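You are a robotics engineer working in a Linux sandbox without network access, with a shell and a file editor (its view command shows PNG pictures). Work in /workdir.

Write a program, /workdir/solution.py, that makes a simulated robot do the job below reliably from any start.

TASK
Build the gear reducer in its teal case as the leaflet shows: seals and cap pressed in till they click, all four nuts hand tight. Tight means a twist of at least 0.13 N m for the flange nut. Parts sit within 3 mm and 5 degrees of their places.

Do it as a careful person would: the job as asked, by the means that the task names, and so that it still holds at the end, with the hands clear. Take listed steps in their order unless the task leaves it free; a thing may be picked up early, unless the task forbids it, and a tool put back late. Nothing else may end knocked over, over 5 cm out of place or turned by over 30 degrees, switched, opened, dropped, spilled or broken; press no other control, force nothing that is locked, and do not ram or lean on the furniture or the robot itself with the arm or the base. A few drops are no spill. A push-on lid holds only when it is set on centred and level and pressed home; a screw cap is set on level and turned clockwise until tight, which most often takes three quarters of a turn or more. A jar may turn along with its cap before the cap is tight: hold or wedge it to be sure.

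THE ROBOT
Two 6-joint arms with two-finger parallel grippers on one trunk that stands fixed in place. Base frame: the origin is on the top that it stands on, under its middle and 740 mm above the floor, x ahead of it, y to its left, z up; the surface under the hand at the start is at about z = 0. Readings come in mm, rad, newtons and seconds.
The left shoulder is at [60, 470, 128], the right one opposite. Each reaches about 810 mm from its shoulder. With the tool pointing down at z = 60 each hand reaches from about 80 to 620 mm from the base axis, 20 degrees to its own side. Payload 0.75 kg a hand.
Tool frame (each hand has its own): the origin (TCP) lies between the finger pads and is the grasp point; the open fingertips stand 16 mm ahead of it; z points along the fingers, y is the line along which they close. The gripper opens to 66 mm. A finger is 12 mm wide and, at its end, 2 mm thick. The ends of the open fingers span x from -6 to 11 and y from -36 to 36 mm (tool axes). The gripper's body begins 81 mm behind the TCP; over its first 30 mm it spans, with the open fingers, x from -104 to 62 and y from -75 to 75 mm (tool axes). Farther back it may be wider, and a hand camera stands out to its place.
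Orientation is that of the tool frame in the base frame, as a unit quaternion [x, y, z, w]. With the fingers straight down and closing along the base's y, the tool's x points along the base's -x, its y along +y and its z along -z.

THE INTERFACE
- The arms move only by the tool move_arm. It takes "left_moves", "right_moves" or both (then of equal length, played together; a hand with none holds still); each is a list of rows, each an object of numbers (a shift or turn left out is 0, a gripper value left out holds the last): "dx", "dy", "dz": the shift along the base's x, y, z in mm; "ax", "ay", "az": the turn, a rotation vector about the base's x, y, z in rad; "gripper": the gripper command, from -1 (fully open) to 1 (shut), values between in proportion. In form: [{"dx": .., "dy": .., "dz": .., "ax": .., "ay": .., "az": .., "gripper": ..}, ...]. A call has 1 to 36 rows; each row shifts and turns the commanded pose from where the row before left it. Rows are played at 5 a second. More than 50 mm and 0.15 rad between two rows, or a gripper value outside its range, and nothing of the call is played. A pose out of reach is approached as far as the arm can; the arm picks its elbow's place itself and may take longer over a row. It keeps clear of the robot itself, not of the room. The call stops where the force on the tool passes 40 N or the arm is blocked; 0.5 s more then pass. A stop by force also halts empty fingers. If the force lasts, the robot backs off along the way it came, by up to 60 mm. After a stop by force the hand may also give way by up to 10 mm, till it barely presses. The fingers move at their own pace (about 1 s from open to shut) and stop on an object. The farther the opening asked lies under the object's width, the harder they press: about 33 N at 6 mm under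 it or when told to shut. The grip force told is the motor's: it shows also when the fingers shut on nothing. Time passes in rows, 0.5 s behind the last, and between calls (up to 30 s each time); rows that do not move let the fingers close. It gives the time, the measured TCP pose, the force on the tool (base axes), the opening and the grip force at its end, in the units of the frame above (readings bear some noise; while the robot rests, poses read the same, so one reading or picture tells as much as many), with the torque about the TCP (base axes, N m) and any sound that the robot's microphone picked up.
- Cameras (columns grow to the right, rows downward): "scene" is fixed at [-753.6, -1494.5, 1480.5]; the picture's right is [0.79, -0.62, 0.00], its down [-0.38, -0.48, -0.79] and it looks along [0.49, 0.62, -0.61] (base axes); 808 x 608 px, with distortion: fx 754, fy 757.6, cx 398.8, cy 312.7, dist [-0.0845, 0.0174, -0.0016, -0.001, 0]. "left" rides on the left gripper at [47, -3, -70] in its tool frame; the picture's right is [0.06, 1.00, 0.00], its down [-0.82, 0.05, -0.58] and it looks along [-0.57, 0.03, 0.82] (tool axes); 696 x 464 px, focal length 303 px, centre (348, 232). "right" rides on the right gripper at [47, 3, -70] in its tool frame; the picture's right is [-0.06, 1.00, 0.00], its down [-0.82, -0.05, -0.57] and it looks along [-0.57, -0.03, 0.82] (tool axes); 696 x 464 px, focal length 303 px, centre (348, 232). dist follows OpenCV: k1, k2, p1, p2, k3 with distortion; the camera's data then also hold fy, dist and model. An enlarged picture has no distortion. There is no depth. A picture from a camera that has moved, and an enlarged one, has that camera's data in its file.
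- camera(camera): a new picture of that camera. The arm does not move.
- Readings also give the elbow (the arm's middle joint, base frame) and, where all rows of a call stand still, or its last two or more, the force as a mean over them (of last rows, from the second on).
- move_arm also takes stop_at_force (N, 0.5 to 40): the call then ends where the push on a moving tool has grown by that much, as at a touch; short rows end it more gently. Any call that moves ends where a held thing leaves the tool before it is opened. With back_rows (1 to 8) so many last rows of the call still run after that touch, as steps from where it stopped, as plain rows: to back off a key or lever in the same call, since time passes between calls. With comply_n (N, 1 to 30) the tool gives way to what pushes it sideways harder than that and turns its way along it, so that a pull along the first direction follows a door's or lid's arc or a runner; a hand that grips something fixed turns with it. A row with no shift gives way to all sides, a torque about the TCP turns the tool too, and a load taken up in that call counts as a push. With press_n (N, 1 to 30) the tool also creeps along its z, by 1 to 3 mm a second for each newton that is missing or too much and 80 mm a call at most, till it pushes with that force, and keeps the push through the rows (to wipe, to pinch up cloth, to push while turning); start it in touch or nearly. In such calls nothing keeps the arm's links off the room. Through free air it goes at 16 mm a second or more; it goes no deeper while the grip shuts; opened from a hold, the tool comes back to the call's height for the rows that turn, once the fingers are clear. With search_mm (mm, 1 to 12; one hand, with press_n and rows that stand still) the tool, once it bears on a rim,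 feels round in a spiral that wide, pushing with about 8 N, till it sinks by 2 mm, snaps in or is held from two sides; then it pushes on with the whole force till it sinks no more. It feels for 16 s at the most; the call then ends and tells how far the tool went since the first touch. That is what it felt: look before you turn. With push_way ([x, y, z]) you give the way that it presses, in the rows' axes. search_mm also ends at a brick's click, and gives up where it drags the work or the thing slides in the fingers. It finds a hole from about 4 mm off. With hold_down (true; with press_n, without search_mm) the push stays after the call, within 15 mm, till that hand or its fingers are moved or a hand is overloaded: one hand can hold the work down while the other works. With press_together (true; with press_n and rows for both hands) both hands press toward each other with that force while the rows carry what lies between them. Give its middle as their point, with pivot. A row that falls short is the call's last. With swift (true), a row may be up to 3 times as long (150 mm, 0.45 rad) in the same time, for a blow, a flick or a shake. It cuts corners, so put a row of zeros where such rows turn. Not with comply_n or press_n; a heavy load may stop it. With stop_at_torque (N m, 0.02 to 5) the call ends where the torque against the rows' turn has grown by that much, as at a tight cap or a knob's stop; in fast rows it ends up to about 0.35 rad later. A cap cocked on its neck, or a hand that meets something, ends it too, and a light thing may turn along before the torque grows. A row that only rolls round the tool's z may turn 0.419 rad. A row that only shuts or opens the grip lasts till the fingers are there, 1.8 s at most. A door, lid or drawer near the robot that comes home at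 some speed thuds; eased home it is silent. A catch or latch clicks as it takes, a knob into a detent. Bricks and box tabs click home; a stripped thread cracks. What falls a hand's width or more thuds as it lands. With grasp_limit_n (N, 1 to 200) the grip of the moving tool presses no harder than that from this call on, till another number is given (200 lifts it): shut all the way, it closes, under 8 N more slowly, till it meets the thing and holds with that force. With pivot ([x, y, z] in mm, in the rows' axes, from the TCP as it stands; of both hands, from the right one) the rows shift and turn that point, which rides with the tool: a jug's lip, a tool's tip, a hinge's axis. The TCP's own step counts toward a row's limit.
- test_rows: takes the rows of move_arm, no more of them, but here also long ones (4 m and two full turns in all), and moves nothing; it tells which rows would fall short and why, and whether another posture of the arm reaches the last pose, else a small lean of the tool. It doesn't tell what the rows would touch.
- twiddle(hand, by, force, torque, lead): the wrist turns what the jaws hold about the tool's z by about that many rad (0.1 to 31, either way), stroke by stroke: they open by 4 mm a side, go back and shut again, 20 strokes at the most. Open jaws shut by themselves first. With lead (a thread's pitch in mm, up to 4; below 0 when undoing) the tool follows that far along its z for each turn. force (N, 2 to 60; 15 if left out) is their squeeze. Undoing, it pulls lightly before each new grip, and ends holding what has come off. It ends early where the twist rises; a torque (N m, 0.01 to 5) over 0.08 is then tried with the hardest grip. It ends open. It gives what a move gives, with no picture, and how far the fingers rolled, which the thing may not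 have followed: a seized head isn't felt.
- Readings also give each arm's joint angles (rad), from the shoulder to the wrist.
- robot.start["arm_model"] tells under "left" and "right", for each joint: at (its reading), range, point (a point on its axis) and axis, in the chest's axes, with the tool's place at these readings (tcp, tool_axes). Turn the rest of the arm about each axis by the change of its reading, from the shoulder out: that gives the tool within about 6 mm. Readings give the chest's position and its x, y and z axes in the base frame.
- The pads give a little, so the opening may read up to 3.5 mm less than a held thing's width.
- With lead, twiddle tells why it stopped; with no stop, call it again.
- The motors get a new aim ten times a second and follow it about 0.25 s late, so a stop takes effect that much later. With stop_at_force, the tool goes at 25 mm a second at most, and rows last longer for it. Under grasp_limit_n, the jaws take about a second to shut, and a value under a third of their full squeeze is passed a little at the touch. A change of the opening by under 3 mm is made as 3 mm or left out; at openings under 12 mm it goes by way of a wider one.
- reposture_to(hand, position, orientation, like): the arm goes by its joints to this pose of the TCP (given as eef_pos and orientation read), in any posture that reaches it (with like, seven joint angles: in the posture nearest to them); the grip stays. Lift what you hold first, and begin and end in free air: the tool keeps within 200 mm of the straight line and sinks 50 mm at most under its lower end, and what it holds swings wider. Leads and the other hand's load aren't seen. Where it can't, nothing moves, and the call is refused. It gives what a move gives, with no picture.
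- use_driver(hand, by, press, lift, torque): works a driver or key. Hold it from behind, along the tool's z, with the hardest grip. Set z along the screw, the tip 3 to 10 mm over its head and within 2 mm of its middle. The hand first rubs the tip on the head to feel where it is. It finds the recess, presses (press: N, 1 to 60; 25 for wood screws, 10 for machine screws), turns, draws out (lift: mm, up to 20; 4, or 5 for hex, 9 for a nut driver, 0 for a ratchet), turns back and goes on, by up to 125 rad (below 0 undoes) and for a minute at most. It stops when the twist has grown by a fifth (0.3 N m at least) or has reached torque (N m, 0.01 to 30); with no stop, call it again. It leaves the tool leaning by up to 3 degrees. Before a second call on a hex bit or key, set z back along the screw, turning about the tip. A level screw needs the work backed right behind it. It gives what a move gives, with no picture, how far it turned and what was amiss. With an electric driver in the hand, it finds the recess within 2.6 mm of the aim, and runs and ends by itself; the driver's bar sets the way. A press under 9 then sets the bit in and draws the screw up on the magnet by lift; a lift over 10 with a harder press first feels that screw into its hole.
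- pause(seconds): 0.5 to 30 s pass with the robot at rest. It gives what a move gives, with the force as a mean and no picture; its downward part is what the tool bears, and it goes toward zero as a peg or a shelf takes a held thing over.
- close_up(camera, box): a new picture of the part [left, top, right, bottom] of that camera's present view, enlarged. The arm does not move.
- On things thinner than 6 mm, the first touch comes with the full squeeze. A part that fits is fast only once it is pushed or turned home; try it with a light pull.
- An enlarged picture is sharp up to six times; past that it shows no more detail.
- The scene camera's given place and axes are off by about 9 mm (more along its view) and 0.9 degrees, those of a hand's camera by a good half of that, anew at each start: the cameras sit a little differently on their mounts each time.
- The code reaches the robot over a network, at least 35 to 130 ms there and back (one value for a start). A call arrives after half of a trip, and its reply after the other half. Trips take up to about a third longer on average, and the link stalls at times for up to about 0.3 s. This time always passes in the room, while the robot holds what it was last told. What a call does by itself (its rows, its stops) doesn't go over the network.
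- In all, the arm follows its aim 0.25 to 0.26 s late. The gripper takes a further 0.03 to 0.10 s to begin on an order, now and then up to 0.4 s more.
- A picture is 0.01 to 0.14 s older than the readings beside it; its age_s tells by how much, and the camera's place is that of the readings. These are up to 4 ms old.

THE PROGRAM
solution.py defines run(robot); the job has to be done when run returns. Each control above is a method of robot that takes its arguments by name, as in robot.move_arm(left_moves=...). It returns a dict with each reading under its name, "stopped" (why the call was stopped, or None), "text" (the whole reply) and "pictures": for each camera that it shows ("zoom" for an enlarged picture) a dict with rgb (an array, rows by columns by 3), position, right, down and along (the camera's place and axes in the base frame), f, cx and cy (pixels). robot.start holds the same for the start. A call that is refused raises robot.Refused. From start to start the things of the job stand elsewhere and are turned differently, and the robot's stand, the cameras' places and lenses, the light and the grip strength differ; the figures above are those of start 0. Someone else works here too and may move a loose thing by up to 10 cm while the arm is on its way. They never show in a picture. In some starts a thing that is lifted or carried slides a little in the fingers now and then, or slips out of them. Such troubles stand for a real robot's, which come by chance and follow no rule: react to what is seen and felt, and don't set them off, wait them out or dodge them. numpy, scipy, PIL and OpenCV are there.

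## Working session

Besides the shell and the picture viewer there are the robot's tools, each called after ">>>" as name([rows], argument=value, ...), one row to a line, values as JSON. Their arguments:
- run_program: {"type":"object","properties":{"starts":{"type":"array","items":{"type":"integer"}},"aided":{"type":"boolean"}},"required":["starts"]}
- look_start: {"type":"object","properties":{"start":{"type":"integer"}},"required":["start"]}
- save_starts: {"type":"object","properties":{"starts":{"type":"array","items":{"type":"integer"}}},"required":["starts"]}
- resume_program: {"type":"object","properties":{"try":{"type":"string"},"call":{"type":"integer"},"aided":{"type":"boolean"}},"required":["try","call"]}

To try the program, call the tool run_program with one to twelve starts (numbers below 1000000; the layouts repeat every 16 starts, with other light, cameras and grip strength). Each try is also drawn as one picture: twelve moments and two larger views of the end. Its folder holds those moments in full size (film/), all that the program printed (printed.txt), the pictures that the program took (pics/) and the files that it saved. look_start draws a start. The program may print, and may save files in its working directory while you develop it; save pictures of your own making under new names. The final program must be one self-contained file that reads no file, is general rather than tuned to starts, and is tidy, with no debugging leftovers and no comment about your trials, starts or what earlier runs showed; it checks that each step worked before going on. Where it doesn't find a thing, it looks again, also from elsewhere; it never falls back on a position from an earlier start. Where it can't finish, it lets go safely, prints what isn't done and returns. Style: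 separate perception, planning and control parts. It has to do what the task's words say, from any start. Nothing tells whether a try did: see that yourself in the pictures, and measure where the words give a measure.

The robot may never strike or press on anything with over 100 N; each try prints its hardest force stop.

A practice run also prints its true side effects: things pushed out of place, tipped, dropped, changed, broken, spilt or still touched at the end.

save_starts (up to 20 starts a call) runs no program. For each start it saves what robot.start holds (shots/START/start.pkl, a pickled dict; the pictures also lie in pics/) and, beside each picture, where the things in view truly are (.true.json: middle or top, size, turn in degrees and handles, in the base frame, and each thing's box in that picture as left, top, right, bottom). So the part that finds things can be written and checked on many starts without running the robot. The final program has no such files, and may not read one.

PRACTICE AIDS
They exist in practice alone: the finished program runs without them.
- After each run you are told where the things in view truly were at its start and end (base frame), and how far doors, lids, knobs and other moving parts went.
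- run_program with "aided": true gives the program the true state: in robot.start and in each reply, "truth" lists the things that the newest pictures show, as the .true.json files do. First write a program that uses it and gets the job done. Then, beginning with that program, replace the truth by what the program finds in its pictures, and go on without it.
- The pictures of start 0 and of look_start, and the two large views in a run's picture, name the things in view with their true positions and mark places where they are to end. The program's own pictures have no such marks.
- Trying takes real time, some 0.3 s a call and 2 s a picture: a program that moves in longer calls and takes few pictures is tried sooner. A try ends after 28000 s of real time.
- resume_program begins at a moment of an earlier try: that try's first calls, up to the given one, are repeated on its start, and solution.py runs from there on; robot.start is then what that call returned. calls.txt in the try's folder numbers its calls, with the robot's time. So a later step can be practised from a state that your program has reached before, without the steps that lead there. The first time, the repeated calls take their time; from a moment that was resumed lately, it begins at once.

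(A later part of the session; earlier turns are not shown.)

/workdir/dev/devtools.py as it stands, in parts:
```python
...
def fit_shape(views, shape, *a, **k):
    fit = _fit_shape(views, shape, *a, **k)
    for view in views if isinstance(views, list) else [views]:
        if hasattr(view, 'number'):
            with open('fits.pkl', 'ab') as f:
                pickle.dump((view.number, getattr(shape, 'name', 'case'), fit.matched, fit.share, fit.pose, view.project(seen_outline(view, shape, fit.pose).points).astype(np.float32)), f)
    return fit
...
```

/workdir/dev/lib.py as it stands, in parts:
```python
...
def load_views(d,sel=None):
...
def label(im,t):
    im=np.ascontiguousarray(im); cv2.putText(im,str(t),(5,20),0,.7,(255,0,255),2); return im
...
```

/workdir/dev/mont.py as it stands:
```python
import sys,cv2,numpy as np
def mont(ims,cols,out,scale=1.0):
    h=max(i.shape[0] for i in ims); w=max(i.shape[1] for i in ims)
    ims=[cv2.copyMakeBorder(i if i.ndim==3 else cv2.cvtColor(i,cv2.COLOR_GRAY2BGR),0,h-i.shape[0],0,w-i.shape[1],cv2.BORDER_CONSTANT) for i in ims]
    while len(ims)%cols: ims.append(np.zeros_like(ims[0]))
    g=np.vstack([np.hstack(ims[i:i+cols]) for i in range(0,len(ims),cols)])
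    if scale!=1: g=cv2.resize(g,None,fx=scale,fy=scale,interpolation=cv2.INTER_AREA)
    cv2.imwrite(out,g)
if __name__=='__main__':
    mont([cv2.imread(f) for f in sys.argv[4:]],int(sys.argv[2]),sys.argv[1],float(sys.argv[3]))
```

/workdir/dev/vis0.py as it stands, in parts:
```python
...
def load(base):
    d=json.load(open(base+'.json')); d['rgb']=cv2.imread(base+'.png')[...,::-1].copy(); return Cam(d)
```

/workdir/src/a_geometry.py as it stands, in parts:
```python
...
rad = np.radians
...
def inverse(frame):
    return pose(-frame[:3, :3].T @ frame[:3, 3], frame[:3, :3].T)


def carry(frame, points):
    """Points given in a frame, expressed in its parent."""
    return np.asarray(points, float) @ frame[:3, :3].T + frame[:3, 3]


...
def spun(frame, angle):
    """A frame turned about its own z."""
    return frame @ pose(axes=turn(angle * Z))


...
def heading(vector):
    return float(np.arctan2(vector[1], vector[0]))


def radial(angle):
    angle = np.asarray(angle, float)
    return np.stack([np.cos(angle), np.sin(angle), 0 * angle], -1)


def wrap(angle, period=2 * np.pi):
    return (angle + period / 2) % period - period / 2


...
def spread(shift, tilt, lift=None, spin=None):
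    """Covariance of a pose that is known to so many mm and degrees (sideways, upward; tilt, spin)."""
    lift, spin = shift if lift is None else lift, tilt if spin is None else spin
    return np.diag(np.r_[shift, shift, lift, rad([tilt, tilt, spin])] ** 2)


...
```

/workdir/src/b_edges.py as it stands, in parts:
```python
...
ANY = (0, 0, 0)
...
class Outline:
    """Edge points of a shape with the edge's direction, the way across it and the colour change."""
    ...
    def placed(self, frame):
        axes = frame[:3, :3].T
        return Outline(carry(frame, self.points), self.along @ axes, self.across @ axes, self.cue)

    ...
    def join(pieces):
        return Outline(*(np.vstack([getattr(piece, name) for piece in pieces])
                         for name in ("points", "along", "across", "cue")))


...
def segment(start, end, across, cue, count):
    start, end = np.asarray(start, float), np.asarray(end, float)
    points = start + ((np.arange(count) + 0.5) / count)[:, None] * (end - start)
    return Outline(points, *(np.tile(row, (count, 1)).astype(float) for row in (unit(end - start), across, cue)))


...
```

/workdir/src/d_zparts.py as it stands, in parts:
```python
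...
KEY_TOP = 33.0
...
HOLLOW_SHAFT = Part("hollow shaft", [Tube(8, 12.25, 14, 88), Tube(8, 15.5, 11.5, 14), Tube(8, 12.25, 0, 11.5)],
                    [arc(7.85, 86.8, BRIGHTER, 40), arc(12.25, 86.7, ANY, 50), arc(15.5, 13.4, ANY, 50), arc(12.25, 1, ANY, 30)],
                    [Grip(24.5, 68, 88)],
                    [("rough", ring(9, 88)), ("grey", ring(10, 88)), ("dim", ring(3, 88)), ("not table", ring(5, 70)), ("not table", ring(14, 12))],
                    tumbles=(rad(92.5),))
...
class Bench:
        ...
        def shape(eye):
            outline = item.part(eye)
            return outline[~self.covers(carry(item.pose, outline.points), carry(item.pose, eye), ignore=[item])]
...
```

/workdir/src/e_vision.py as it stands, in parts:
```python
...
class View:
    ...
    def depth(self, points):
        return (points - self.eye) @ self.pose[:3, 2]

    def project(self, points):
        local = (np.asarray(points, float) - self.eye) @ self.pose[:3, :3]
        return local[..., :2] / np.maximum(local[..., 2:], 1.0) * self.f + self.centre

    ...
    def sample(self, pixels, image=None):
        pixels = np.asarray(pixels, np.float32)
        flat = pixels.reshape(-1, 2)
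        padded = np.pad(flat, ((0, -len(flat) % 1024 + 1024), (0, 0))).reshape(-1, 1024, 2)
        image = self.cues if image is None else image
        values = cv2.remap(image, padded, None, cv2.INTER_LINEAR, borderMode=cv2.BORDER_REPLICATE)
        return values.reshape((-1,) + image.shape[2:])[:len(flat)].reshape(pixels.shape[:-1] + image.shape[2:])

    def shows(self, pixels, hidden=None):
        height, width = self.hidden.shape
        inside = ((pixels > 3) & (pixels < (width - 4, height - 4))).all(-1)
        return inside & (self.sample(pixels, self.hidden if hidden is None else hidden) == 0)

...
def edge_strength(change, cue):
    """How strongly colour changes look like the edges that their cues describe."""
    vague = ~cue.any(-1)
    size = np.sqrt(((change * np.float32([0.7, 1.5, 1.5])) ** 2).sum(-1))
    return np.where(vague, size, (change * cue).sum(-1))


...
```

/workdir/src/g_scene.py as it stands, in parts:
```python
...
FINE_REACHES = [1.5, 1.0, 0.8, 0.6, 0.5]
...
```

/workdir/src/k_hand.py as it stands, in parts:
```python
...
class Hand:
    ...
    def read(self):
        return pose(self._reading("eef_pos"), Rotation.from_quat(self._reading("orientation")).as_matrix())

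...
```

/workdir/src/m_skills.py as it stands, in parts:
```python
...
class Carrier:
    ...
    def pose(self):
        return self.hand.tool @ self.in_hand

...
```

```bash
cd /workdir; for f in dev/devtools.py dev/exp1.py dev/exp3.py dev/exp_nut.py dev/exp5.py dev/lib.py dev/t_surv.py dev/show.py dev/n.sh dev/b.sh dev/build.sh; do echo "#### $f"; cat $f; done
```

```text
#### dev/devtools.py

# ---- development only
import pickle, time, sys, traceback, os
np.set_printoptions(precision=2, suppress=True, linewidth=200)
DEV = dict(pics=0, tag='', cell=None, calls=0, t0=time.time(), T={})
PARTS = {v.name: v for v in list(globals().values()) if isinstance(v, Part)}
NAMES={'small ball bearing':SMALL_BEARING,'large ball bearing':LARGE_BEARING,'small oil seal':SMALL_SEAL,'large oil seal':LARGE_SEAL,'blind cap':CAP,'spacer sleeve':SLEEVE,'hollow output shaft':HOLLOW_SHAFT,'input pinion shaft':PINION,'layshaft gear':LAYSHAFT,'bronze output wheel':WHEEL,'green gasket':GASKET,'gear case cover':COVER,'flange nut':NUT}
def note(*words):
    cell = DEV['cell']
    with open('notes.txt', 'a') as f:
        print('%4.0f %4.0f c%d p%d' % (time.time() - DEV['t0'], cell.link.readings['clock'] if cell else 0, DEV['calls'], DEV['pics']), *words, file=f)
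def deg(d): return np.r_[d[:3], np.degrees(d[3:])]
def thin(view):
    return dict(jpg=cv2.imencode('.jpg', view.rgb, [1, 97, cv2.IMWRITE_JPEG_SAMPLING_FACTOR, cv2.IMWRITE_JPEG_SAMPLING_FACTOR_444])[1], f=view.f, centre=view.centre, read=view.read, pose=view.pose, side=view.side, tool_read=view.tool_read, tool=view.tool, opening=view.opening)
_look, _init, _fit_shape = Hand.look, Cell.__init__, fit_shape
def look(self, *a, **k):
    view = _look(self, *a, **k); view.number = DEV['pics']
    with open('views.pkl', 'ab') as f:
        pickle.dump(dict(thin(view), n=DEV['pics'], tag=DEV['tag'], case=self.calibration.case(), state=self.calibration.state, truth=DEV.get('truth')), f)
    return view
def fit_shape(views, shape, *a, **k):
    fit = _fit_shape(views, shape, *a, **k)
    for view in views if isinstance(views, list) else [views]:
        if hasattr(view, 'number'):
            with open('fits.pkl', 'ab') as f:
                pickle.dump((view.number, getattr(shape, 'name', 'case'), fit.matched, fit.share, fit.pose, view.project(seen_outline(view, shape, fit.pose).points).astype(np.float32)), f)
    return fit
def call(self, name, **k):
    r = self.readings = getattr(self.robot, name)(**k); DEV['calls'] += 1
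    with open('replies.txt', 'a') as f:
        print('#%d' % DEV['calls'], name, {a: (len(b) if 'moves' in a else b) for a, b in k.items()}, '\n', r['text'], file=f)
    extra = [l for l in r['text'].split('\n') if l.strip() and not l.startswith(('clock', 'left_', 'right_', 'chest', 'left joints', 'right joints', 'truth', 'stops so far'))]
    if extra or r.get('stopped'): note('  >>', name, r.get('stopped'), ' | '.join(extra)[:400])
    DEV['now'] = r.get('truth')
    return r
def picture(self, camera, box=None):
    reply = self.robot.camera(camera=camera) if box is None else self.robot.close_up(camera=camera, box=box)
    DEV['calls'] += 1; DEV['pics'] += 1; DEV['now'] = DEV['truth'] = reply.get('truth')
    for t in DEV['truth'] or []: DEV['T'][(t['name'], tuple(t['centre']))] = t
    return reply["pictures"][camera if box is None else "zoom"]
def init(self, robot):
    _init(self, robot); DEV['cell'] = self
Hand.look, Link.call, Link.picture, Cell.__init__ = look, call, picture, init
def tell(part=None, within=110):
    near = DEV['cell'].case[:3, 3]
    note('TRUTH', '; '.join('%s %s t%s y%s z%s' % (t['name'], (np.array(t['centre'][:2]) - near[:2]).round(), t['tilt'], t['yaw'], t['foot_top_z']) for t in DEV['now'] or [] if (part is None or NAMES.get(t['name']) is part) and length(np.array(t['centre'][:2]) - near[:2]) < within))
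class Saver(pickle.Pickler):
    def persistent_id(self, o):
        if isinstance(o, Part): return ('part', o.name)
        if isinstance(o, Link): return ('link',)
        if isinstance(o, Grip): return next(('grip', p.name, i) for p in PARTS.values() for i, g in enumerate(p.grips) if g is o)
class Loader(pickle.Unpickler):
    def persistent_load(self, k): return self.link if k[0] == 'link' else PARTS[k[1]] if k[0] == 'part' else PARTS[k[1]].grips[k[2]]
    def find_class(self, m, n): return globals()[n] if n in globals() and not m.startswith('numpy') else super().find_class(m, n)
def checkpoint(state, name=''):
    import types; m = types.ModuleType(__name__); m.__dict__.update(globals()); sys.modules[__name__] = m
    with open('ck_%d.pkl' % DEV['calls'], 'wb') as f: Saver(f).dump((state, DEV['cell'], DEV['calls'], DEV['pics'], DEV['cell'].link.readings['clock']))
    note('CHECKPOINT', name, DEV['calls'])
def restore(robot):
    if robot.start['clock'] < 0.5: return None
    with open(open('/workdir/dev/resume.txt').read().strip(), 'rb') as f:
        loader = Loader(f); loader.link = Link(robot); state, DEV['cell'], DEV['calls'], DEV['pics'], clock = loader.load()
    for h in DEV['cell'].hands.values(): h.__dict__.setdefault('sag', np.zeros(6))
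    note('RESUMED', clock, robot.start['clock']); return state
def true_bench(case):
    L = []
    for (n, c), t in DEV['T'].items():
        p = NAMES.get(n)
        if p is None or any(i.part is p and length(i.place[:2] - c[:2]) < 20 for i in L): continue
        F = pose([c[0], c[1], t['foot_top_z'][0]], turn(Z * rad(t['yaw'] + (90 if p in (GASKET, COVER) else -90))))
        L.append(Item(p, F @ pose([0, 12 * (p in (GASKET, COVER)), 0])))
    g = [i for i in L if i.part is GASKET][0]
    return Bench(case, L, [Item(MAST, pose([-10, 0, 0])), Item(PEDESTAL, pose([60, 470, 0])), Item(PEDESTAL, pose([60, -470, 0])), Item(RACK, case @ pose([92, -268, 0])), Item(TRAY, raised(g.pose, -10)), Item(LEAFLET, case @ pose([148, -10, 0], turn(LEAFLET_LEAN * Y)))])
#### dev/exp1.py

def best_item(cell, bench, part, seat):
    plans=[(plan_hold(bench, cell.calibration.arms, i, seat), i) for i in bench.loose if i.part is part]
    hold,item=max(plans,key=lambda p:p[0].merit if p[0] else -99)
    note('PLAN',part.name,item.place,hold.side,hold.grip.aside,np.degrees([hold.lean,hold.taken,hold.set_down]),hold.merit)
    return item,hold
def simple(cell,bench,part,seat,spans=(),force=0):
    DEV['tag']=part.name
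    item,hold=best_item(cell,bench,part,seat)
    c=Carrier(cell,bench,item,hold); c.pick(); c.bring(seat); h=c.hand
    c.insert(seat); c.measure(); note('miss',deg(c.miss()))
    c.let_go()
    bench.loose.remove(item); item.pose=c.target; bench.fitted.append(item)
    h.travel(within_reach(h.arm,raised(h.aim,25)),0)
    miss=inspect(h,bench,item); tell(part)
    for k in range(2):
        if spans and (force and not k or miss is None or miss[2]>2 or length(miss[3:5])>rad(4.5)):
            h=press(cell,bench,item,spans,force); miss=inspect(h,bench,item); tell(part)
    return c
def steps(cell,bench):
    B=bench; one=B.fitted_one; gear=tuple(np.array([0,.5,.25,-.25])*2*np.pi/14)
    yield lambda: simple(cell,B,LARGE_BEARING,Seat(B.in_case(OUTPUT,17),(6.9,),3),(36,))
    yield lambda: simple(cell,B,SMALL_BEARING,Seat(B.in_case(LAY,17),(6.9,),3),(24,16))
    yield lambda: simple(cell,B,SMALL_BEARING,Seat(B.in_case(INPUT,17),(6.9,),3),(24,16))
    yield lambda: simple(cell,B,HOLLOW_SHAFT,Seat(B.in_case(OUTPUT,18),(11,),0))
    yield lambda: find_key(cell,one(HOLLOW_SHAFT))
    yield lambda: simple(cell,B,WHEEL,Seat(raised(one(HOLLOW_SHAFT).pose,14),(74,19),0,True,(one(HOLLOW_SHAFT),),tuple(rad([0,0,3,-3,6,-6]))))
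    yield lambda: simple(cell,B,SLEEVE,Seat(B.in_case(OUTPUT,58),(48,),2,False,(one(HOLLOW_SHAFT),)))
    yield lambda: simple(cell,B,LAYSHAFT,Seat(B.in_case(LAY,17.5),(15.5,10.5),0,twists=gear))
    yield lambda: simple(cell,B,PINION,Seat(B.in_case(INPUT,17.5),(16,10.5),0,twists=gear))
    yield lambda: simple(cell,B,GASKET,Seat(B.in_case(0,RIM),(35.8,),4,True))
    yield lambda: simple(cell,B,COVER,Seat(B.in_case(0,RIM+2),(52.3,33.8),0,True,tuple(B.fitted[-3:])))
    yield lambda: simple(cell,B,LARGE_BEARING,Seat(B.in_case(OUTPUT,74.5),(31.5,),13,False,(one(COVER),)),(36,))
    yield lambda: simple(cell,B,SMALL_BEARING,Seat(B.in_case(LAY,75),(17.2,),13,False,(one(COVER),)),(22,))
    yield lambda: simple(cell,B,SMALL_BEARING,Seat(B.in_case(INPUT,75),(46.5,),13,False,(one(COVER),)),(22,))
    yield lambda: simple(cell,B,SMALL_SEAL,Seat(B.in_case(INPUT,86),(35.5,),4,False,(one(COVER),)),(24,),28)
    yield lambda: simple(cell,B,CAP,Seat(B.in_case(LAY,86),(6.2,),4,False,(one(COVER),)),(16,),28)
    yield lambda: simple(cell,B,LARGE_SEAL,Seat(B.in_case(OUTPUT,86),(20,),4,False,(one(COVER),)),(35,),28)
def run(robot):
    state=restore(robot)
    if state is None:
        cell=Cell(robot); DEV['tag']='round'; cell.look_round(); bench=true_bench(cell.case); done=0
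        pickle.dump((cell.calibration.state,cell.calibration.covariance,cell.calibration.rough_case),open('cal.pkl','wb'))
        checkpoint((cell,bench,0),0)
    else: cell,bench,done=state
    for k,step in enumerate(steps(cell,bench)):
        if done<=k<STOP:
            try: step()
            except Exception:
                note('FAILED',traceback.format_exc()); cell.hands['right'].look(); tell(); print('failed at',k); return
            checkpoint((cell,bench,k+1),k+1)
STOP=99
#### dev/exp3.py

def run(robot):
    cell,B,done=restore(robot); one=B.fitted_one
    for part,y,rims,spans in ((CAP,LAY,(),(16,)),(LARGE_SEAL,OUTPUT,(19,),(35,))):
        seat=Seat(B.in_case(y,87),rims+(6,),3,False,(one(COVER),)); DEV['tag']=part.name
        item,hold=best_item(cell,B,part,seat)
        c=Carrier(cell,B,item,hold); c.pick(); c.bring(seat); h=c.hand
        for r in rims: c.pass_rim(r,(0,),True)
        for k in range(6):
            c.go(9,pace=5); c.go(3,pace=3,touch=True)
            if length(c.miss()[:2])<0.9: break
        note('CLICK',h.bear_down(24)); c.measure(); note('miss',deg(c.miss())); tell(part)
        c.let_go(); B.loose.remove(item); item.pose=c.target; B.fitted.append(item)
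        inspect(h,B,item); tell(part)
        h=press(cell,B,item,spans,34); inspect(h,B,item); tell(part)
    for (n,c),t in DEV['T'].items():
        if n=='flange nut': print(t)
    checkpoint((cell,B,17),17)
#### dev/exp_nut.py

PITCH, THREAD_START, FLAT = 1.5, 7.0, np.pi / 3
def plan_strokes(bench, arm, foot):
    grip=NUT.grips[0]; outward=heading(foot-arm.shoulder)
    for lean,half in [(0,120)]+[(l,60) for l in range(2,30,2)]:
        if all(reachable(arm,pose(foot+THREAD_START*Z)@grasp_pose(grip,outward+rad(s),rad(lean)),10) for s in (-half,0,half)): return rad(lean),rad(half)
def screw(cell,B,c,height=7):
    h=c.hand; foot=(c.offset@c.target)[:3,3]; grip=NUT.grips[0]
    def see():
        v=h.look(around(carry(c.target,[0*Z,25*Z]),14)); tell(NUT)
    def state(t): note('   ',t,h.tool[:3,3]-foot,round(np.degrees(facing_now())),h.opening,h.force,cell.link.readings[h.side+'_torque'])
    lean,half=plan_strokes(B,h.arm,foot); outward=heading(foot-h.arm.shoulder); note('strokes',np.degrees([lean,half]))
    def facing_now(): return outward+wrap(heading(h.tool[:3,1])-np.pi/2-outward)
    def at(f,dz=0): return pose(foot+(height+dz)*Z)@grasp_pose(grip,f,lean)
    def arc_(a,b,dz=0):
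        n=int(abs(b-a)/0.13)+1
        return [at(a+(b-a)*k/n,dz*k/n) for k in range(1,n+1)]
    phase=c.phase if hasattr(c,'phase') else facing_now(); h.grip(30); h.lose_course(); stops=0; total=0
    for stroke in range(22):
        start=phase+FLAT*np.floor((outward+half+0.2-phase)/FLAT)
        h.move(*arc_(facing_now(),start)); h.settle(at(start),sideways=1.5,upward=1.5); state('set')
        w=h.grip(0,grasp_limit_n=200)
        stopped=None
        if w<14: height-=3
        elif w>19.3: height+=2
        else:
            drop=PITCH*(start-outward+half)/2/np.pi
            stopped=h.move(*arc_(start,outward-half,-drop-(2.5 if total<4 else 0)),touch=True,stop_at_torque=0.3)
            phase=facing_now(); total+=start-phase; height=max(0,height-PITCH*(start-phase)/2/np.pi)
        state('turned %.1f %.1f'%(total,w))
        h.grip(30)
        if stopped or stroke%4==1: see()
        stops+=bool(stopped)
        if stops>=3: break
    h.move(raised(h.aim,50),pace=12)
def run(robot):
    cell,B,c=restore(robot); one=B.fitted_one; DEV['tag']='nut1'
    screw(cell,B,c); B.loose.remove(c.item); c.item.pose=c.target; B.fitted.append(c.item); inspect(c.hand,B,c.item)
    h=c.hand; c.target=B.in_case(STUDS[0][1],86.2,STUDS[0][0]); c.phase=rad(33-90+30)
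    g=pose(c.target[:3,3]+3.8*Z)@grasp_pose(NUT.grips[0],heading(c.target[:3,3]-h.arm.shoulder),0)
    h.travel(raised(g,25),0,opening=30); h.move(g,pace=6)
    screw(cell,B,c,3.8)
#### dev/exp5.py

def run(robot):
    cell,B,done=restore(robot); one=B.fitted_one
    for g in GASKET.grips: g.force=5
    simple(cell,B,GASKET,Seat(B.in_case(0,68),(35,),4,True))
#### dev/lib.py
import sys,pickle,time,glob,json; sys.path.insert(0,'/workdir/dev')
for f in sorted(glob.glob('/workdir/src/*.py')): exec(compile(open(f).read(),f,'exec'))
from mont import mont
np.set_printoptions(precision=2,suppress=True,linewidth=200)
def draw(v,shape,F,col=(0,255,255),im=None,k=1):
    if im is None: im=cv2.resize(v.rgb[...,::-1],None,fx=k,fy=k,interpolation=cv2.INTER_CUBIC)
    for u in v.project(seen_outline(v,shape,F).points): cv2.circle(im,tuple((((u+.5)*k-.5)*16).astype(int)),14,col,-1,cv2.LINE_AA,4)
    return im
def oldview(e):
    h=e['hand']; r=e['r']
    return View(e['pic'],h,pose(r[h+'_eef_pos'],Rotation.from_quat(r[h+'_orientation']).as_matrix()),r[h+'_gripper_width'])
def deg(d): return np.r_[d[:3],np.degrees(d[3:])]
def note(*a): print(*a)
def load_views(d,sel=None):
    out=[]
    with open(f'/workdir/runs/{d}/views.pkl','rb') as f:
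        while True:
            try: e=pickle.load(f)
            except EOFError: break
            if sel and not sel(e): continue
            R=e['read']; v=View(dict(rgb=cv2.imdecode(e['jpg'],1),f=e['f'],cx=e['centre'][0],cy=e['centre'][1],position=R[:3,3],right=R[:3,0],down=R[:3,1],along=R[:3,2]),e['side'],e['tool_read'],e['opening'])
            v.pose,v.tool,v.e=e['pose'],e['tool'],e
            for c in finger_hulls(v.opening): v.hide(carry(v.tool,c),int(v.f/60))
            out.append(v)
    return out
def load_cal(d):
    s=pickle.load(open('/workdir/shots/0/start.pkl','rb'))
    C=Calibration({h:Kinematics(s['arm_model'][h],np.array([0,0,128.])) for h in SIDES}); C.state,C.covariance,C.rough_case=pickle.load(open(f'/workdir/runs/{d}/cal.pkl','rb')); return C
def label(im,t):
    im=np.ascontiguousarray(im); cv2.putText(im,str(t),(5,20),0,.7,(255,0,255),2); return im
NAMES={'small ball bearing':SMALL_BEARING,'large ball bearing':LARGE_BEARING,'small oil seal':SMALL_SEAL,'large oil seal':LARGE_SEAL,'blind cap':CAP,'spacer sleeve':SLEEVE,'hollow output shaft':HOLLOW_SHAFT,'input pinion shaft':PINION,'layshaft gear':LAYSHAFT,'bronze output wheel':WHEEL,'green gasket':GASKET,'gear case cover':COVER,'flange nut':NUT}
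def true_items(d):
    L=[]
    for (n,c),t in pickle.load(open(f'/workdir/runs/{d}/truth.pkl','rb')).items():
        p=NAMES.get(n)
        if p is None or any(i.part is p and length(i.t['centre'][:2]-np.array(c[:2]))<20 for i in L): continue
        F=pose([c[0],c[1],t['foot_top_z'][0]],turn(Z*rad(t['yaw']+(90 if p in (GASKET,COVER) else -90))))
        L.append(Item(p,F@pose([0,12*(p in (GASKET,COVER)),0]))); L[-1].t=t
    return L
def sweep_views(d):
    C=load_cal(d); V=load_views(d,lambda e:e['n']<=10 or 14<=e['n']<=25)
    return C,[C.place(v) for v in V]
#### dev/t_surv.py
exec(open('/workdir/dev/lib.py').read())
COUNT={LARGE_BEARING:2,SMALL_BEARING:4,NUT:4}
for s in sys.argv[1:]:
    d='028_start'+s; C,V=sweep_views(d); I=true_items(d); t0=time.time(); ch=Chart(V); print('==',s)
    for p in list(NAMES.values())+[RACK,LEAFLET]:
        for tilt in (0,)+tuple(p.tumbles if any(i.part is p and i.t['tilt']>10 for i in I) else ()):
            t1=time.time(); P=ch.proposals(p,tilt,COUNT.get(p,1)+2); o=[]
            for sc,F in P:
                c=carry(F,p.height/2*Z)[:2]; near=min(I,key=lambda i:length(i.place[:2]-c)); e=length(near.place[:2]-c)
                o.append('%.2f%s'%(sc,'*%d'%e if near.part is p and e<25 else '(%s)'%(near.part.name[:7] if e<25 else '%d,%d,%d'%(*c,np.degrees(heading(F[:3,0]))))))
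            print('%-13s %s'%(p.name,'T' if tilt else ' '),' '.join(o))
    print(round(time.time()-t0,1))
#### dev/show.py
# usage: show.py run regex(n or tag) cols scale [raw]
exec(open('/workdir/dev/lib.py').read())
import re,os
d,pat,cols=sys.argv[1],sys.argv[2],int(sys.argv[3])
if '-' in pat and pat.replace('-','').replace(',','').isdigit():
    pat='|'.join(str(n) for r in pat.split(',') for n in range(int(r.split('-')[0]),int(r.split('-')[-1])+1))
pat=pat.replace(',','|')
fits={}
if os.path.exists(f'/workdir/runs/{d}/fits.pkl') and len(sys.argv)<6:
    with open(f'/workdir/runs/{d}/fits.pkl','rb') as f:
        while True:
            try: e=pickle.load(f)
            except EOFError: break
            o=fits.setdefault(e[0],{})
            if e[1] not in o or e[2]>o[e[1]][2]: o[e[1]]=e
ims=[]
for v in load_views(d,lambda e:re.fullmatch(pat,str(e['n'])) or re.fullmatch(pat,e['tag'])):
    im=np.ascontiguousarray(v.rgb[...,::-1]); t=''
    for k,e in enumerate(fits.get(v.e['n'],{}).values()):
        t+=' %.2f'%e[3]
        for u in e[5]: cv2.circle(im,tuple((u*16).astype(int)),18,[(255,0,255),(0,255,255),(0,255,0),(255,255,0)][k%4],-1,cv2.LINE_AA,4)
    ims.append(label(im,f"{v.e['n']} {v.e['tag']}{t}"))
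mont(ims,cols,'/workdir/pics/a.png',float(sys.argv[4]) if len(sys.argv)>4 else 1); print(len(ims))
#### dev/n.sh
#!/bin/bash
# n.sh run from_regex [lines] : notes from first match
awk -v p="$2" '$0~p{f=1} f' /workdir/runs/$1/notes.txt | head -${3:-60} | sed 's/  */ /g; s/ from plan.*//; s/^ [0-9]* [0-9]* //' | cut -c1-${4:-170}
#### dev/b.sh
#!/bin/bash
# dev build: src + devtools + experiment
cd /workdir; dev/build.sh dev/devtools.py "$@" && python3 -m pyflakes solution.py 2>/dev/null | grep -v 'redefinition\|imported but' | head
#### dev/build.sh
#!/bin/bash
# usage: build.sh [extra files appended]
cd /workdir
cat src/*.py "$@" > solution.py
python3 -m py_compile solution.py && wc -l solution.py
```

View /workdir/start0/pics/000_scene.png

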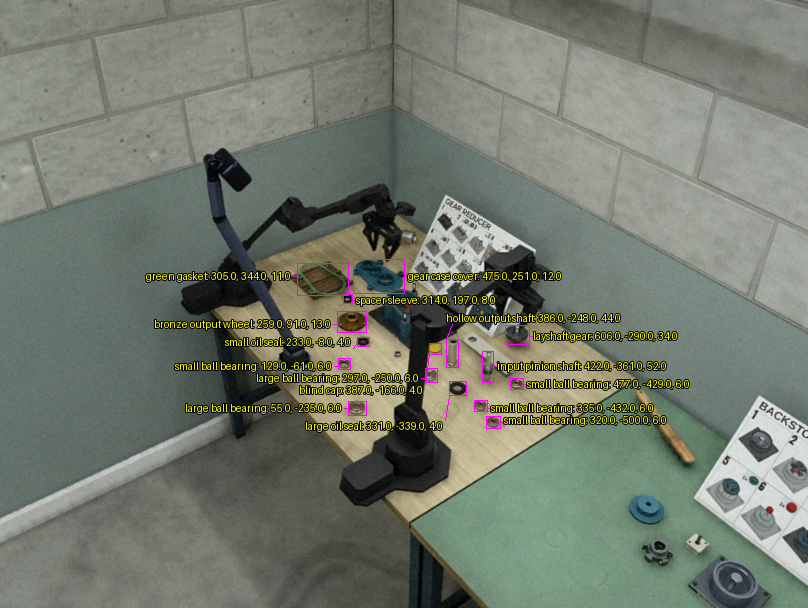

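```bash
cd /workdir; ls runs; cat runs/020_start9/notes.txt | grep -n "wheel\|KEY\|key" | cut -c1-200 | head -30; rm -f pics/a.png; python dev/show.py 020_start9 72-75 2 1 raw
```

```text
002_start1
003_start1
004_start1
004_start2
004_start5
004_start6
005_start1
006_start1
007_start1
007_start3
007_start6
008_start1
008_start3
009_start1
009_start3
010_start0
010_start12
010_start3
010_start6
011_start0
012_start0
013_start1
014_start1
014_start6
015_start1
016_start1
017_start0
017_start1
018_start0
018_start11
018_start2
018_start9
019_start2
020_start0
020_start7
020_start9
021_start9
022_start9
023_start9
024_start9
025_start9
026_start9
027_start9
028_start16
028_start17
028_start18
028_start19
028_start20
028_start21
028_start22
028_start23
028_start24
028_start26
028_start27
028_start28
97: 148  234 c178 p70 key [(np.float64(0.136), -176), (np.float64(0.133), -178), (np.float64(0.292), 0)]
98: 149  235 c180 p71 KEY 0.30000000000000004 89.95166285191749
100: 150  235 c180 p71 PLAN wheel [221. 192.   0.] left 0.0 [ -8. 170. 170.] 29.15502201446026
101: 154  245 c183 p72 sight wheel 0.52 [-0.03 -0.47 -0.65  0.03  0.11  0.26]
102: 155  248 c186 p73 sight wheel 0.5 [-0.24 -0.16 -0.77 -0.06  0.1  -0.05]
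135: 210  300 c224 p84 INSPECT wheel 0.71 234 [-0.08  0.29  0.62  0.   -0.46  0.48]
136: 210  300 c224 p84 TRUTH bronze output wheel [ -0. -57.] t0 y90.0 z[32.0, 58.0]
440:1100  773 c595 p205 TRUTH small ball bearing [-0. -0.] t0 y-83.0 z[76.0, 87.0]; small ball bearing [-0. 48.] t0 y-112.0 z[17.0, 28.0]; large ball bearing [ -0. -58.] t0 y-81.0 z[76.0, 88.0]; small
4
```

```bash
cd /workdir; cat > dev/t_wheel.py <<'E'
exec(open('/workdir/dev/lib.py').read())
def fits_of(d):
    o={}
    with open(f'/workdir/runs/{d}/fits.pkl','rb') as f:
        while True:
            try: e=pickle.load(f)
            except EOFError: break
            k=(e[0],e[1])
            if k not in o or e[2]>o[k][2]: o[k]=e
    return o
if __name__=='__main__':
    d='020_start9'; F=fits_of(d); ims=[]
    for v in load_views(d,lambda e:e['n'] in (72,73)):
        P=F[v.e['n'],'wheel'][4]
        g=np.stack(np.meshgrid(np.arange(-50,50,.15),-np.arange(-50,50,.15)),-1)
        for z in (13.7,):
            pts=carry(P,np.concatenate([g,np.full(g.shape[:2]+(1,),z)],-1))
            ims.append(v.sample(v.project(pts),v.rgb)[...,::-1].copy())
        a=np.arange(1440)/1440*2*np.pi
        for r in (42.5,43.5,44.5):
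            px=v.project(carry(P,r*radial(a)+13.7*Z)); s=v.sample(px)[:,0]; ok=v.shows(px); s=(s-s[ok].mean())*ok
            f=np.fft.rfft(s); k=20+abs(f[20:70]).argmax(); print(r,k,np.degrees(-np.angle(f[k])/k),abs(f[k-2:k+3]).round())
    mont(ims,2,'/workdir/pics/a.png',1)
E
rm -f pics/a.png; python dev/t_wheel.py
```

```text
42.5 44 4.04414134718621 [ 40. 128. 277. 160.  51.]
43.5 44 -4.066986156717894 [ 18. 108. 197. 122.  28.]
44.5 44 -4.001248380124818 [ 13.  67. 104.  73.   7.]
42.5 44 4.002014603164436 [ 51. 142. 230. 163.  68.]
43.5 44 4.036745804630806 [ 30. 112. 144. 109.  33.]
44.5 44 -4.071191069541469 [ 7. 63. 72. 64.  8.]
```

View /workdir/pics/a.png

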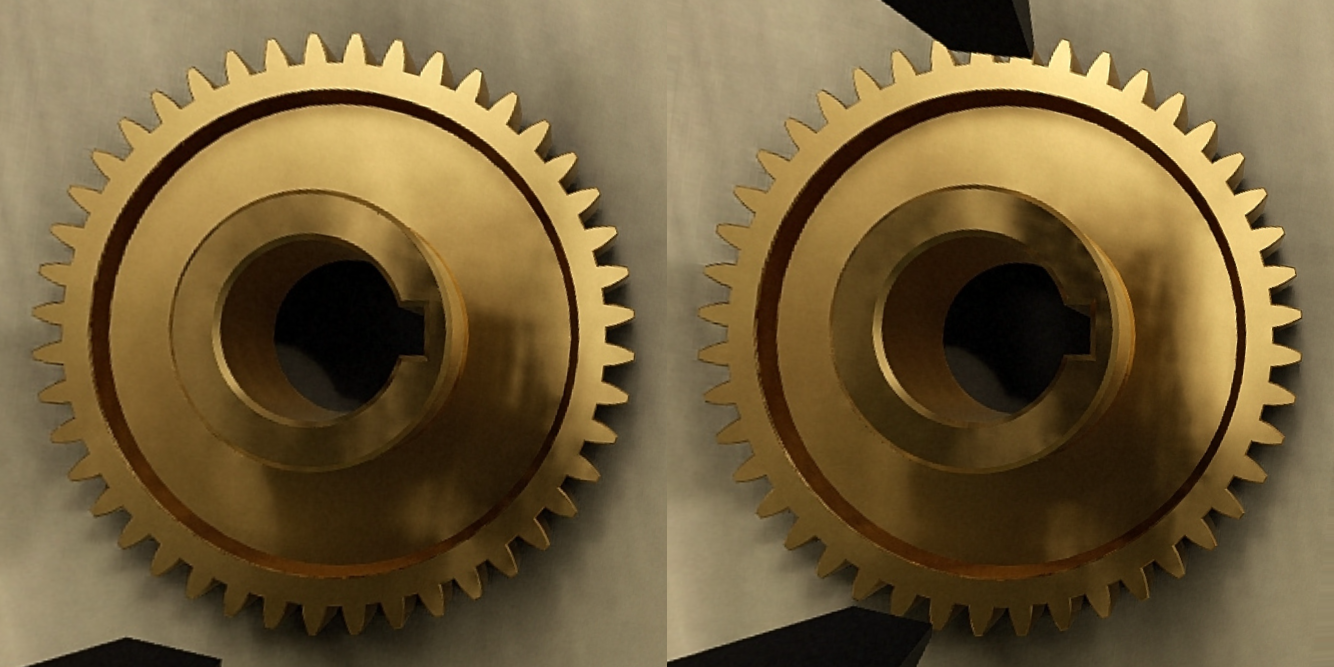

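```bash
cd /workdir; cat > dev/t_key2.py <<'E'
exec(open('/workdir/dev/t_wheel.py').read().split("if __name__")[0])
ims=[]
for d,sel in (('020_start7',range(68,72)),('020_start9',range(68,72)),('019_start2',None)):
    F=fits_of(d)
    for v in load_views(d,lambda e:(e['n'] in sel) if sel else e['tag']=='key')[:4]:
        k=(v.e['n'],'hollow shaft')
        P=F[k][4] if k in F else v.e['case']@pose([0,-58,18])
        P=pose(P[:3,3])
        g=np.stack(np.meshgrid(np.arange(-22,22,.13),-np.arange(-22,22,.13)),-1)
        pts=carry(P,np.concatenate([g,np.full(g.shape[:2]+(1,),33)],-1))
        ims.append(label(v.sample(v.project(pts),v.rgb)[...,::-1].copy(),'%s %d'%(d[4:],v.e['n'])))
mont(ims,4,'/workdir/pics/a.png',1)
E
rm -f pics/a.png; python dev/t_key2.py; grep -n "key\|KEY" runs/020_start7/notes.txt | head
```

```text
98: 135  210 c175 p70 key [(np.float64(0.285), 30), (np.float64(0.191), 148), (np.float64(0.188), 53)]
99: 136  212 c177 p71 KEY 0.19179236652950446 172.86683977200937
```

View /workdir/pics/a.png

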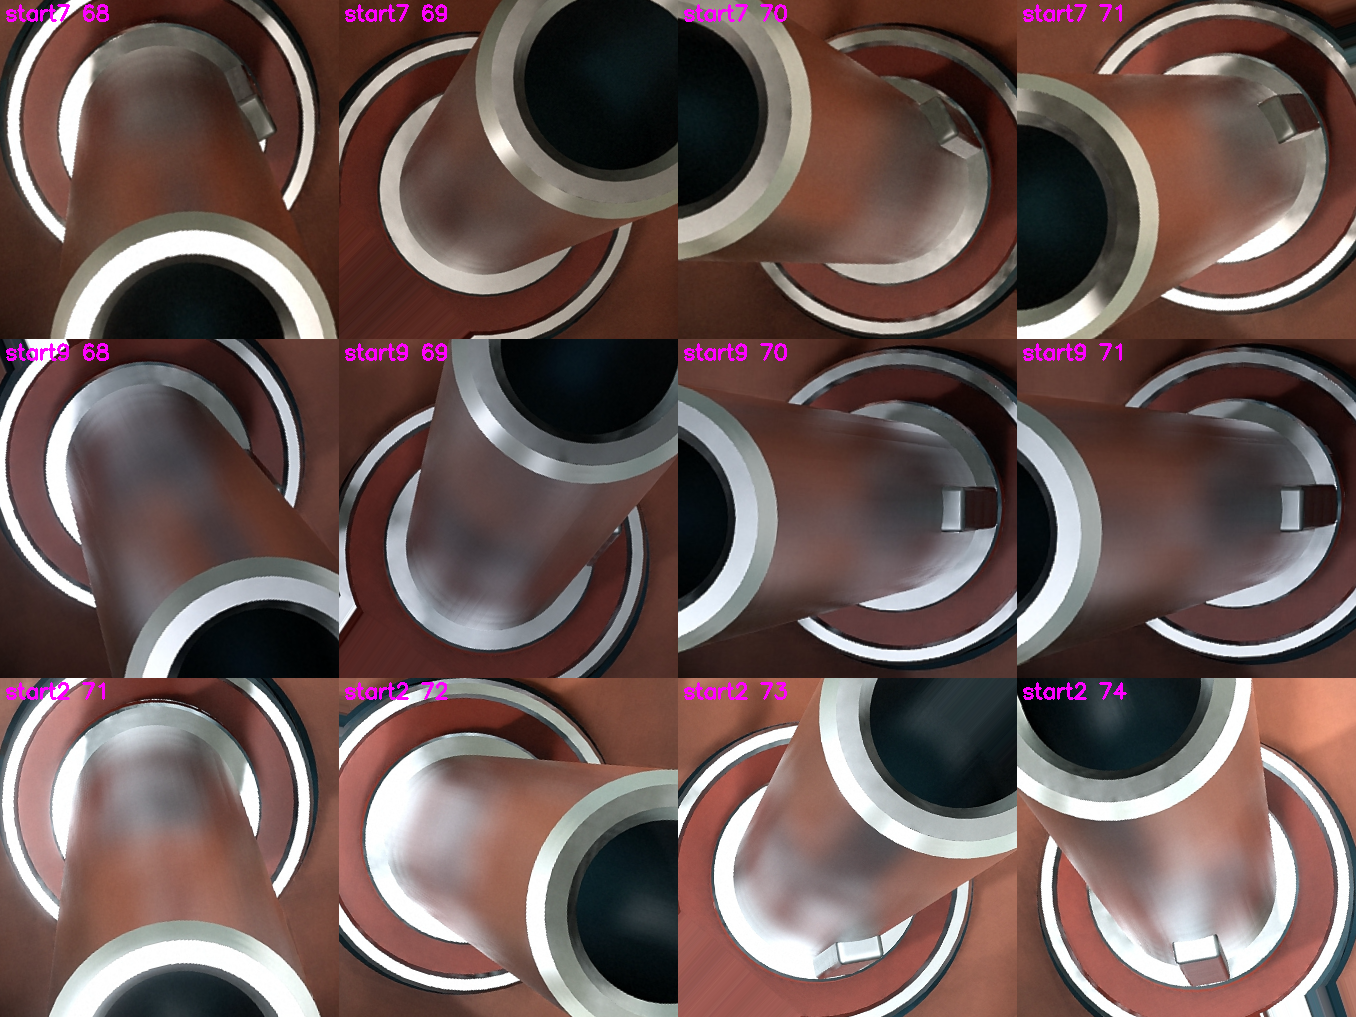

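```bash
cd /workdir; cat > dev/t_key3.py <<'E'
exec(open('/workdir/dev/t_wheel.py').read().split("if __name__")[0])
KEY = [segment([12.5, 2.65 * side, KEY_TOP], [14.2, 2.65 * side, KEY_TOP], side * Y, ANY, 8) for side in (1, -1)] + [segment([14.55, 2.65 * side, 18], [14.55, 2.65 * side, 31], side * Y, ANY, 8) for side in (1, -1)]+[segment([14.5, -2.2, KEY_TOP], [14.5, 2.2, KEY_TOP], X, ANY, 8)]
K=Outline.join(KEY)
def mark_scores(view, mark, frames, gap=2.0):
    pixels, normals = (np.array(c) for c in zip(*(view.normals(mark.placed(f)) for f in frames)))
    smooth = cv2.GaussianBlur(view.cues, (0, 0), 0.5*gap)
    sharp = smooth - cv2.GaussianBlur(view.cues, (0, 0), 3*gap)
    change = view.sample(pixels + gap * normals, sharp) - view.sample(pixels - gap * normals, sharp)
    s = edge_strength(change, mark.cue) * view.shows(pixels)
    return np.exp(np.log(np.minimum(s,0.5)+0.01).mean(-1))
for d,sel in (('020_start7',range(68,72)),('020_start9',range(68,72)),('019_start2',None)):
    F=fits_of(d)
    for v in load_views(d,lambda e:(e['n'] in sel) if sel else e['tag']=='key')[:4]:
        k=(v.e['n'],'hollow shaft')
        P=F[k][4] if k in F else v.e['case']@pose([0,-58,18])
        P=pose(P[:3,3]); P=fit_shape(v,HOLLOW_SHAFT,P,spread(1.5,.5,1,.01),FINE_REACHES).pose
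        t=[x for x in v.e['truth'] if 'hollow' in x['name']]
        towards=heading(carry(inverse(P),v.eye)); A=towards+rad(np.arange(-70,71,.5))
        s=mark_scores(v,K,[spun(P,a) for a in A]); b=s.argmax(); far=abs(A-A[b])>rad(30)
        print(d,v.e['n'],'truth',t[0]['yaw']-90 if t else None,'best %.3f at %.1f (off %.0f) second %.3f'%(s[b],np.degrees(wrap(A[b]+heading(P[:3,0]))),np.degrees(A[b]-towards),s[far].max()), 'px/mm %.1f'%(v.f/v.depth(carry(P,33*Z))))
E
python dev/t_key3.py
```

```text
020_start7 68 truth 29.0 best 0.345 at 29.2 (off -68) second 0.121 px/mm 6.8
020_start7 69 truth 29.0 best 0.168 at 154.1 (off -66) second 0.159 px/mm 9.0
020_start7 70 truth 29.0 best 0.254 at 52.5 (off 70) second 0.147 px/mm 6.9
020_start7 71 truth 29.0 best 0.238 at 28.9 (off 13) second 0.185 px/mm 7.2
020_start9 68 truth 0.0 best 0.167 at 49.4 (off -68) second 0.114 px/mm 6.9
020_start9 69 truth 0.0 best 0.182 at 176.0 (off -68) second 0.162 px/mm 7.9
020_start9 70 truth 0.0 best 0.315 at -0.7 (off -4) second 0.163 px/mm 6.6
020_start9 71 truth 0.0 best 0.400 at -0.5 (off -6) second 0.176 px/mm 6.5
019_start2 71 truth -80.0 best 0.139 at 29.9 (off -66) second 0.058 px/mm 8.6
019_start2 72 truth -80.0 best 0.142 at 89.9 (off -70) second 0.114 px/mm 9.1
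019_start2 73 truth -80.0 best 0.265 at -80.7 (off 52) second 0.128 px/mm 11.0
019_start2 74 truth -80.0 best 0.203 at -80.4 (off -12) second 0.120 px/mm 9.2
```

```bash
cd /workdir; sed -i 's/np.arange(-70,71,.5)/np.arange(-53,54,.5)/' dev/t_key3.py; python dev/t_key3.py
```

```text
020_start7 68 truth 29.0 best 0.112 at 51.7 (off -46) second 0.099 px/mm 6.8
020_start7 69 truth 29.0 best 0.080 at 167.1 (off -53) second 0.066 px/mm 9.0
020_start7 70 truth 29.0 best 0.199 at 30.5 (off 48) second 0.057 px/mm 6.9
020_start7 71 truth 29.0 best 0.238 at 28.9 (off 13) second 0.070 px/mm 7.2
020_start9 68 truth 0.0 best 0.085 at 63.9 (off -53) second 0.069 px/mm 6.9
020_start9 69 truth 0.0 best 0.078 at -64.5 (off 52) second 0.076 px/mm 7.9
020_start9 70 truth 0.0 best 0.315 at -0.7 (off -4) second 0.101 px/mm 6.6
020_start9 71 truth 0.0 best 0.400 at -0.5 (off -6) second 0.103 px/mm 6.5
019_start2 71 truth -80.0 best 0.060 at 51.4 (off -45) second 0.043 px/mm 8.6
019_start2 72 truth -80.0 best 0.060 at 106.9 (off -53) second 0.041 px/mm 9.1
019_start2 73 truth -80.0 best 0.265 at -80.7 (off 52) second 0.045 px/mm 11.0
019_start2 74 truth -80.0 best 0.203 at -80.4 (off -12) second 0.049 px/mm 9.2
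```

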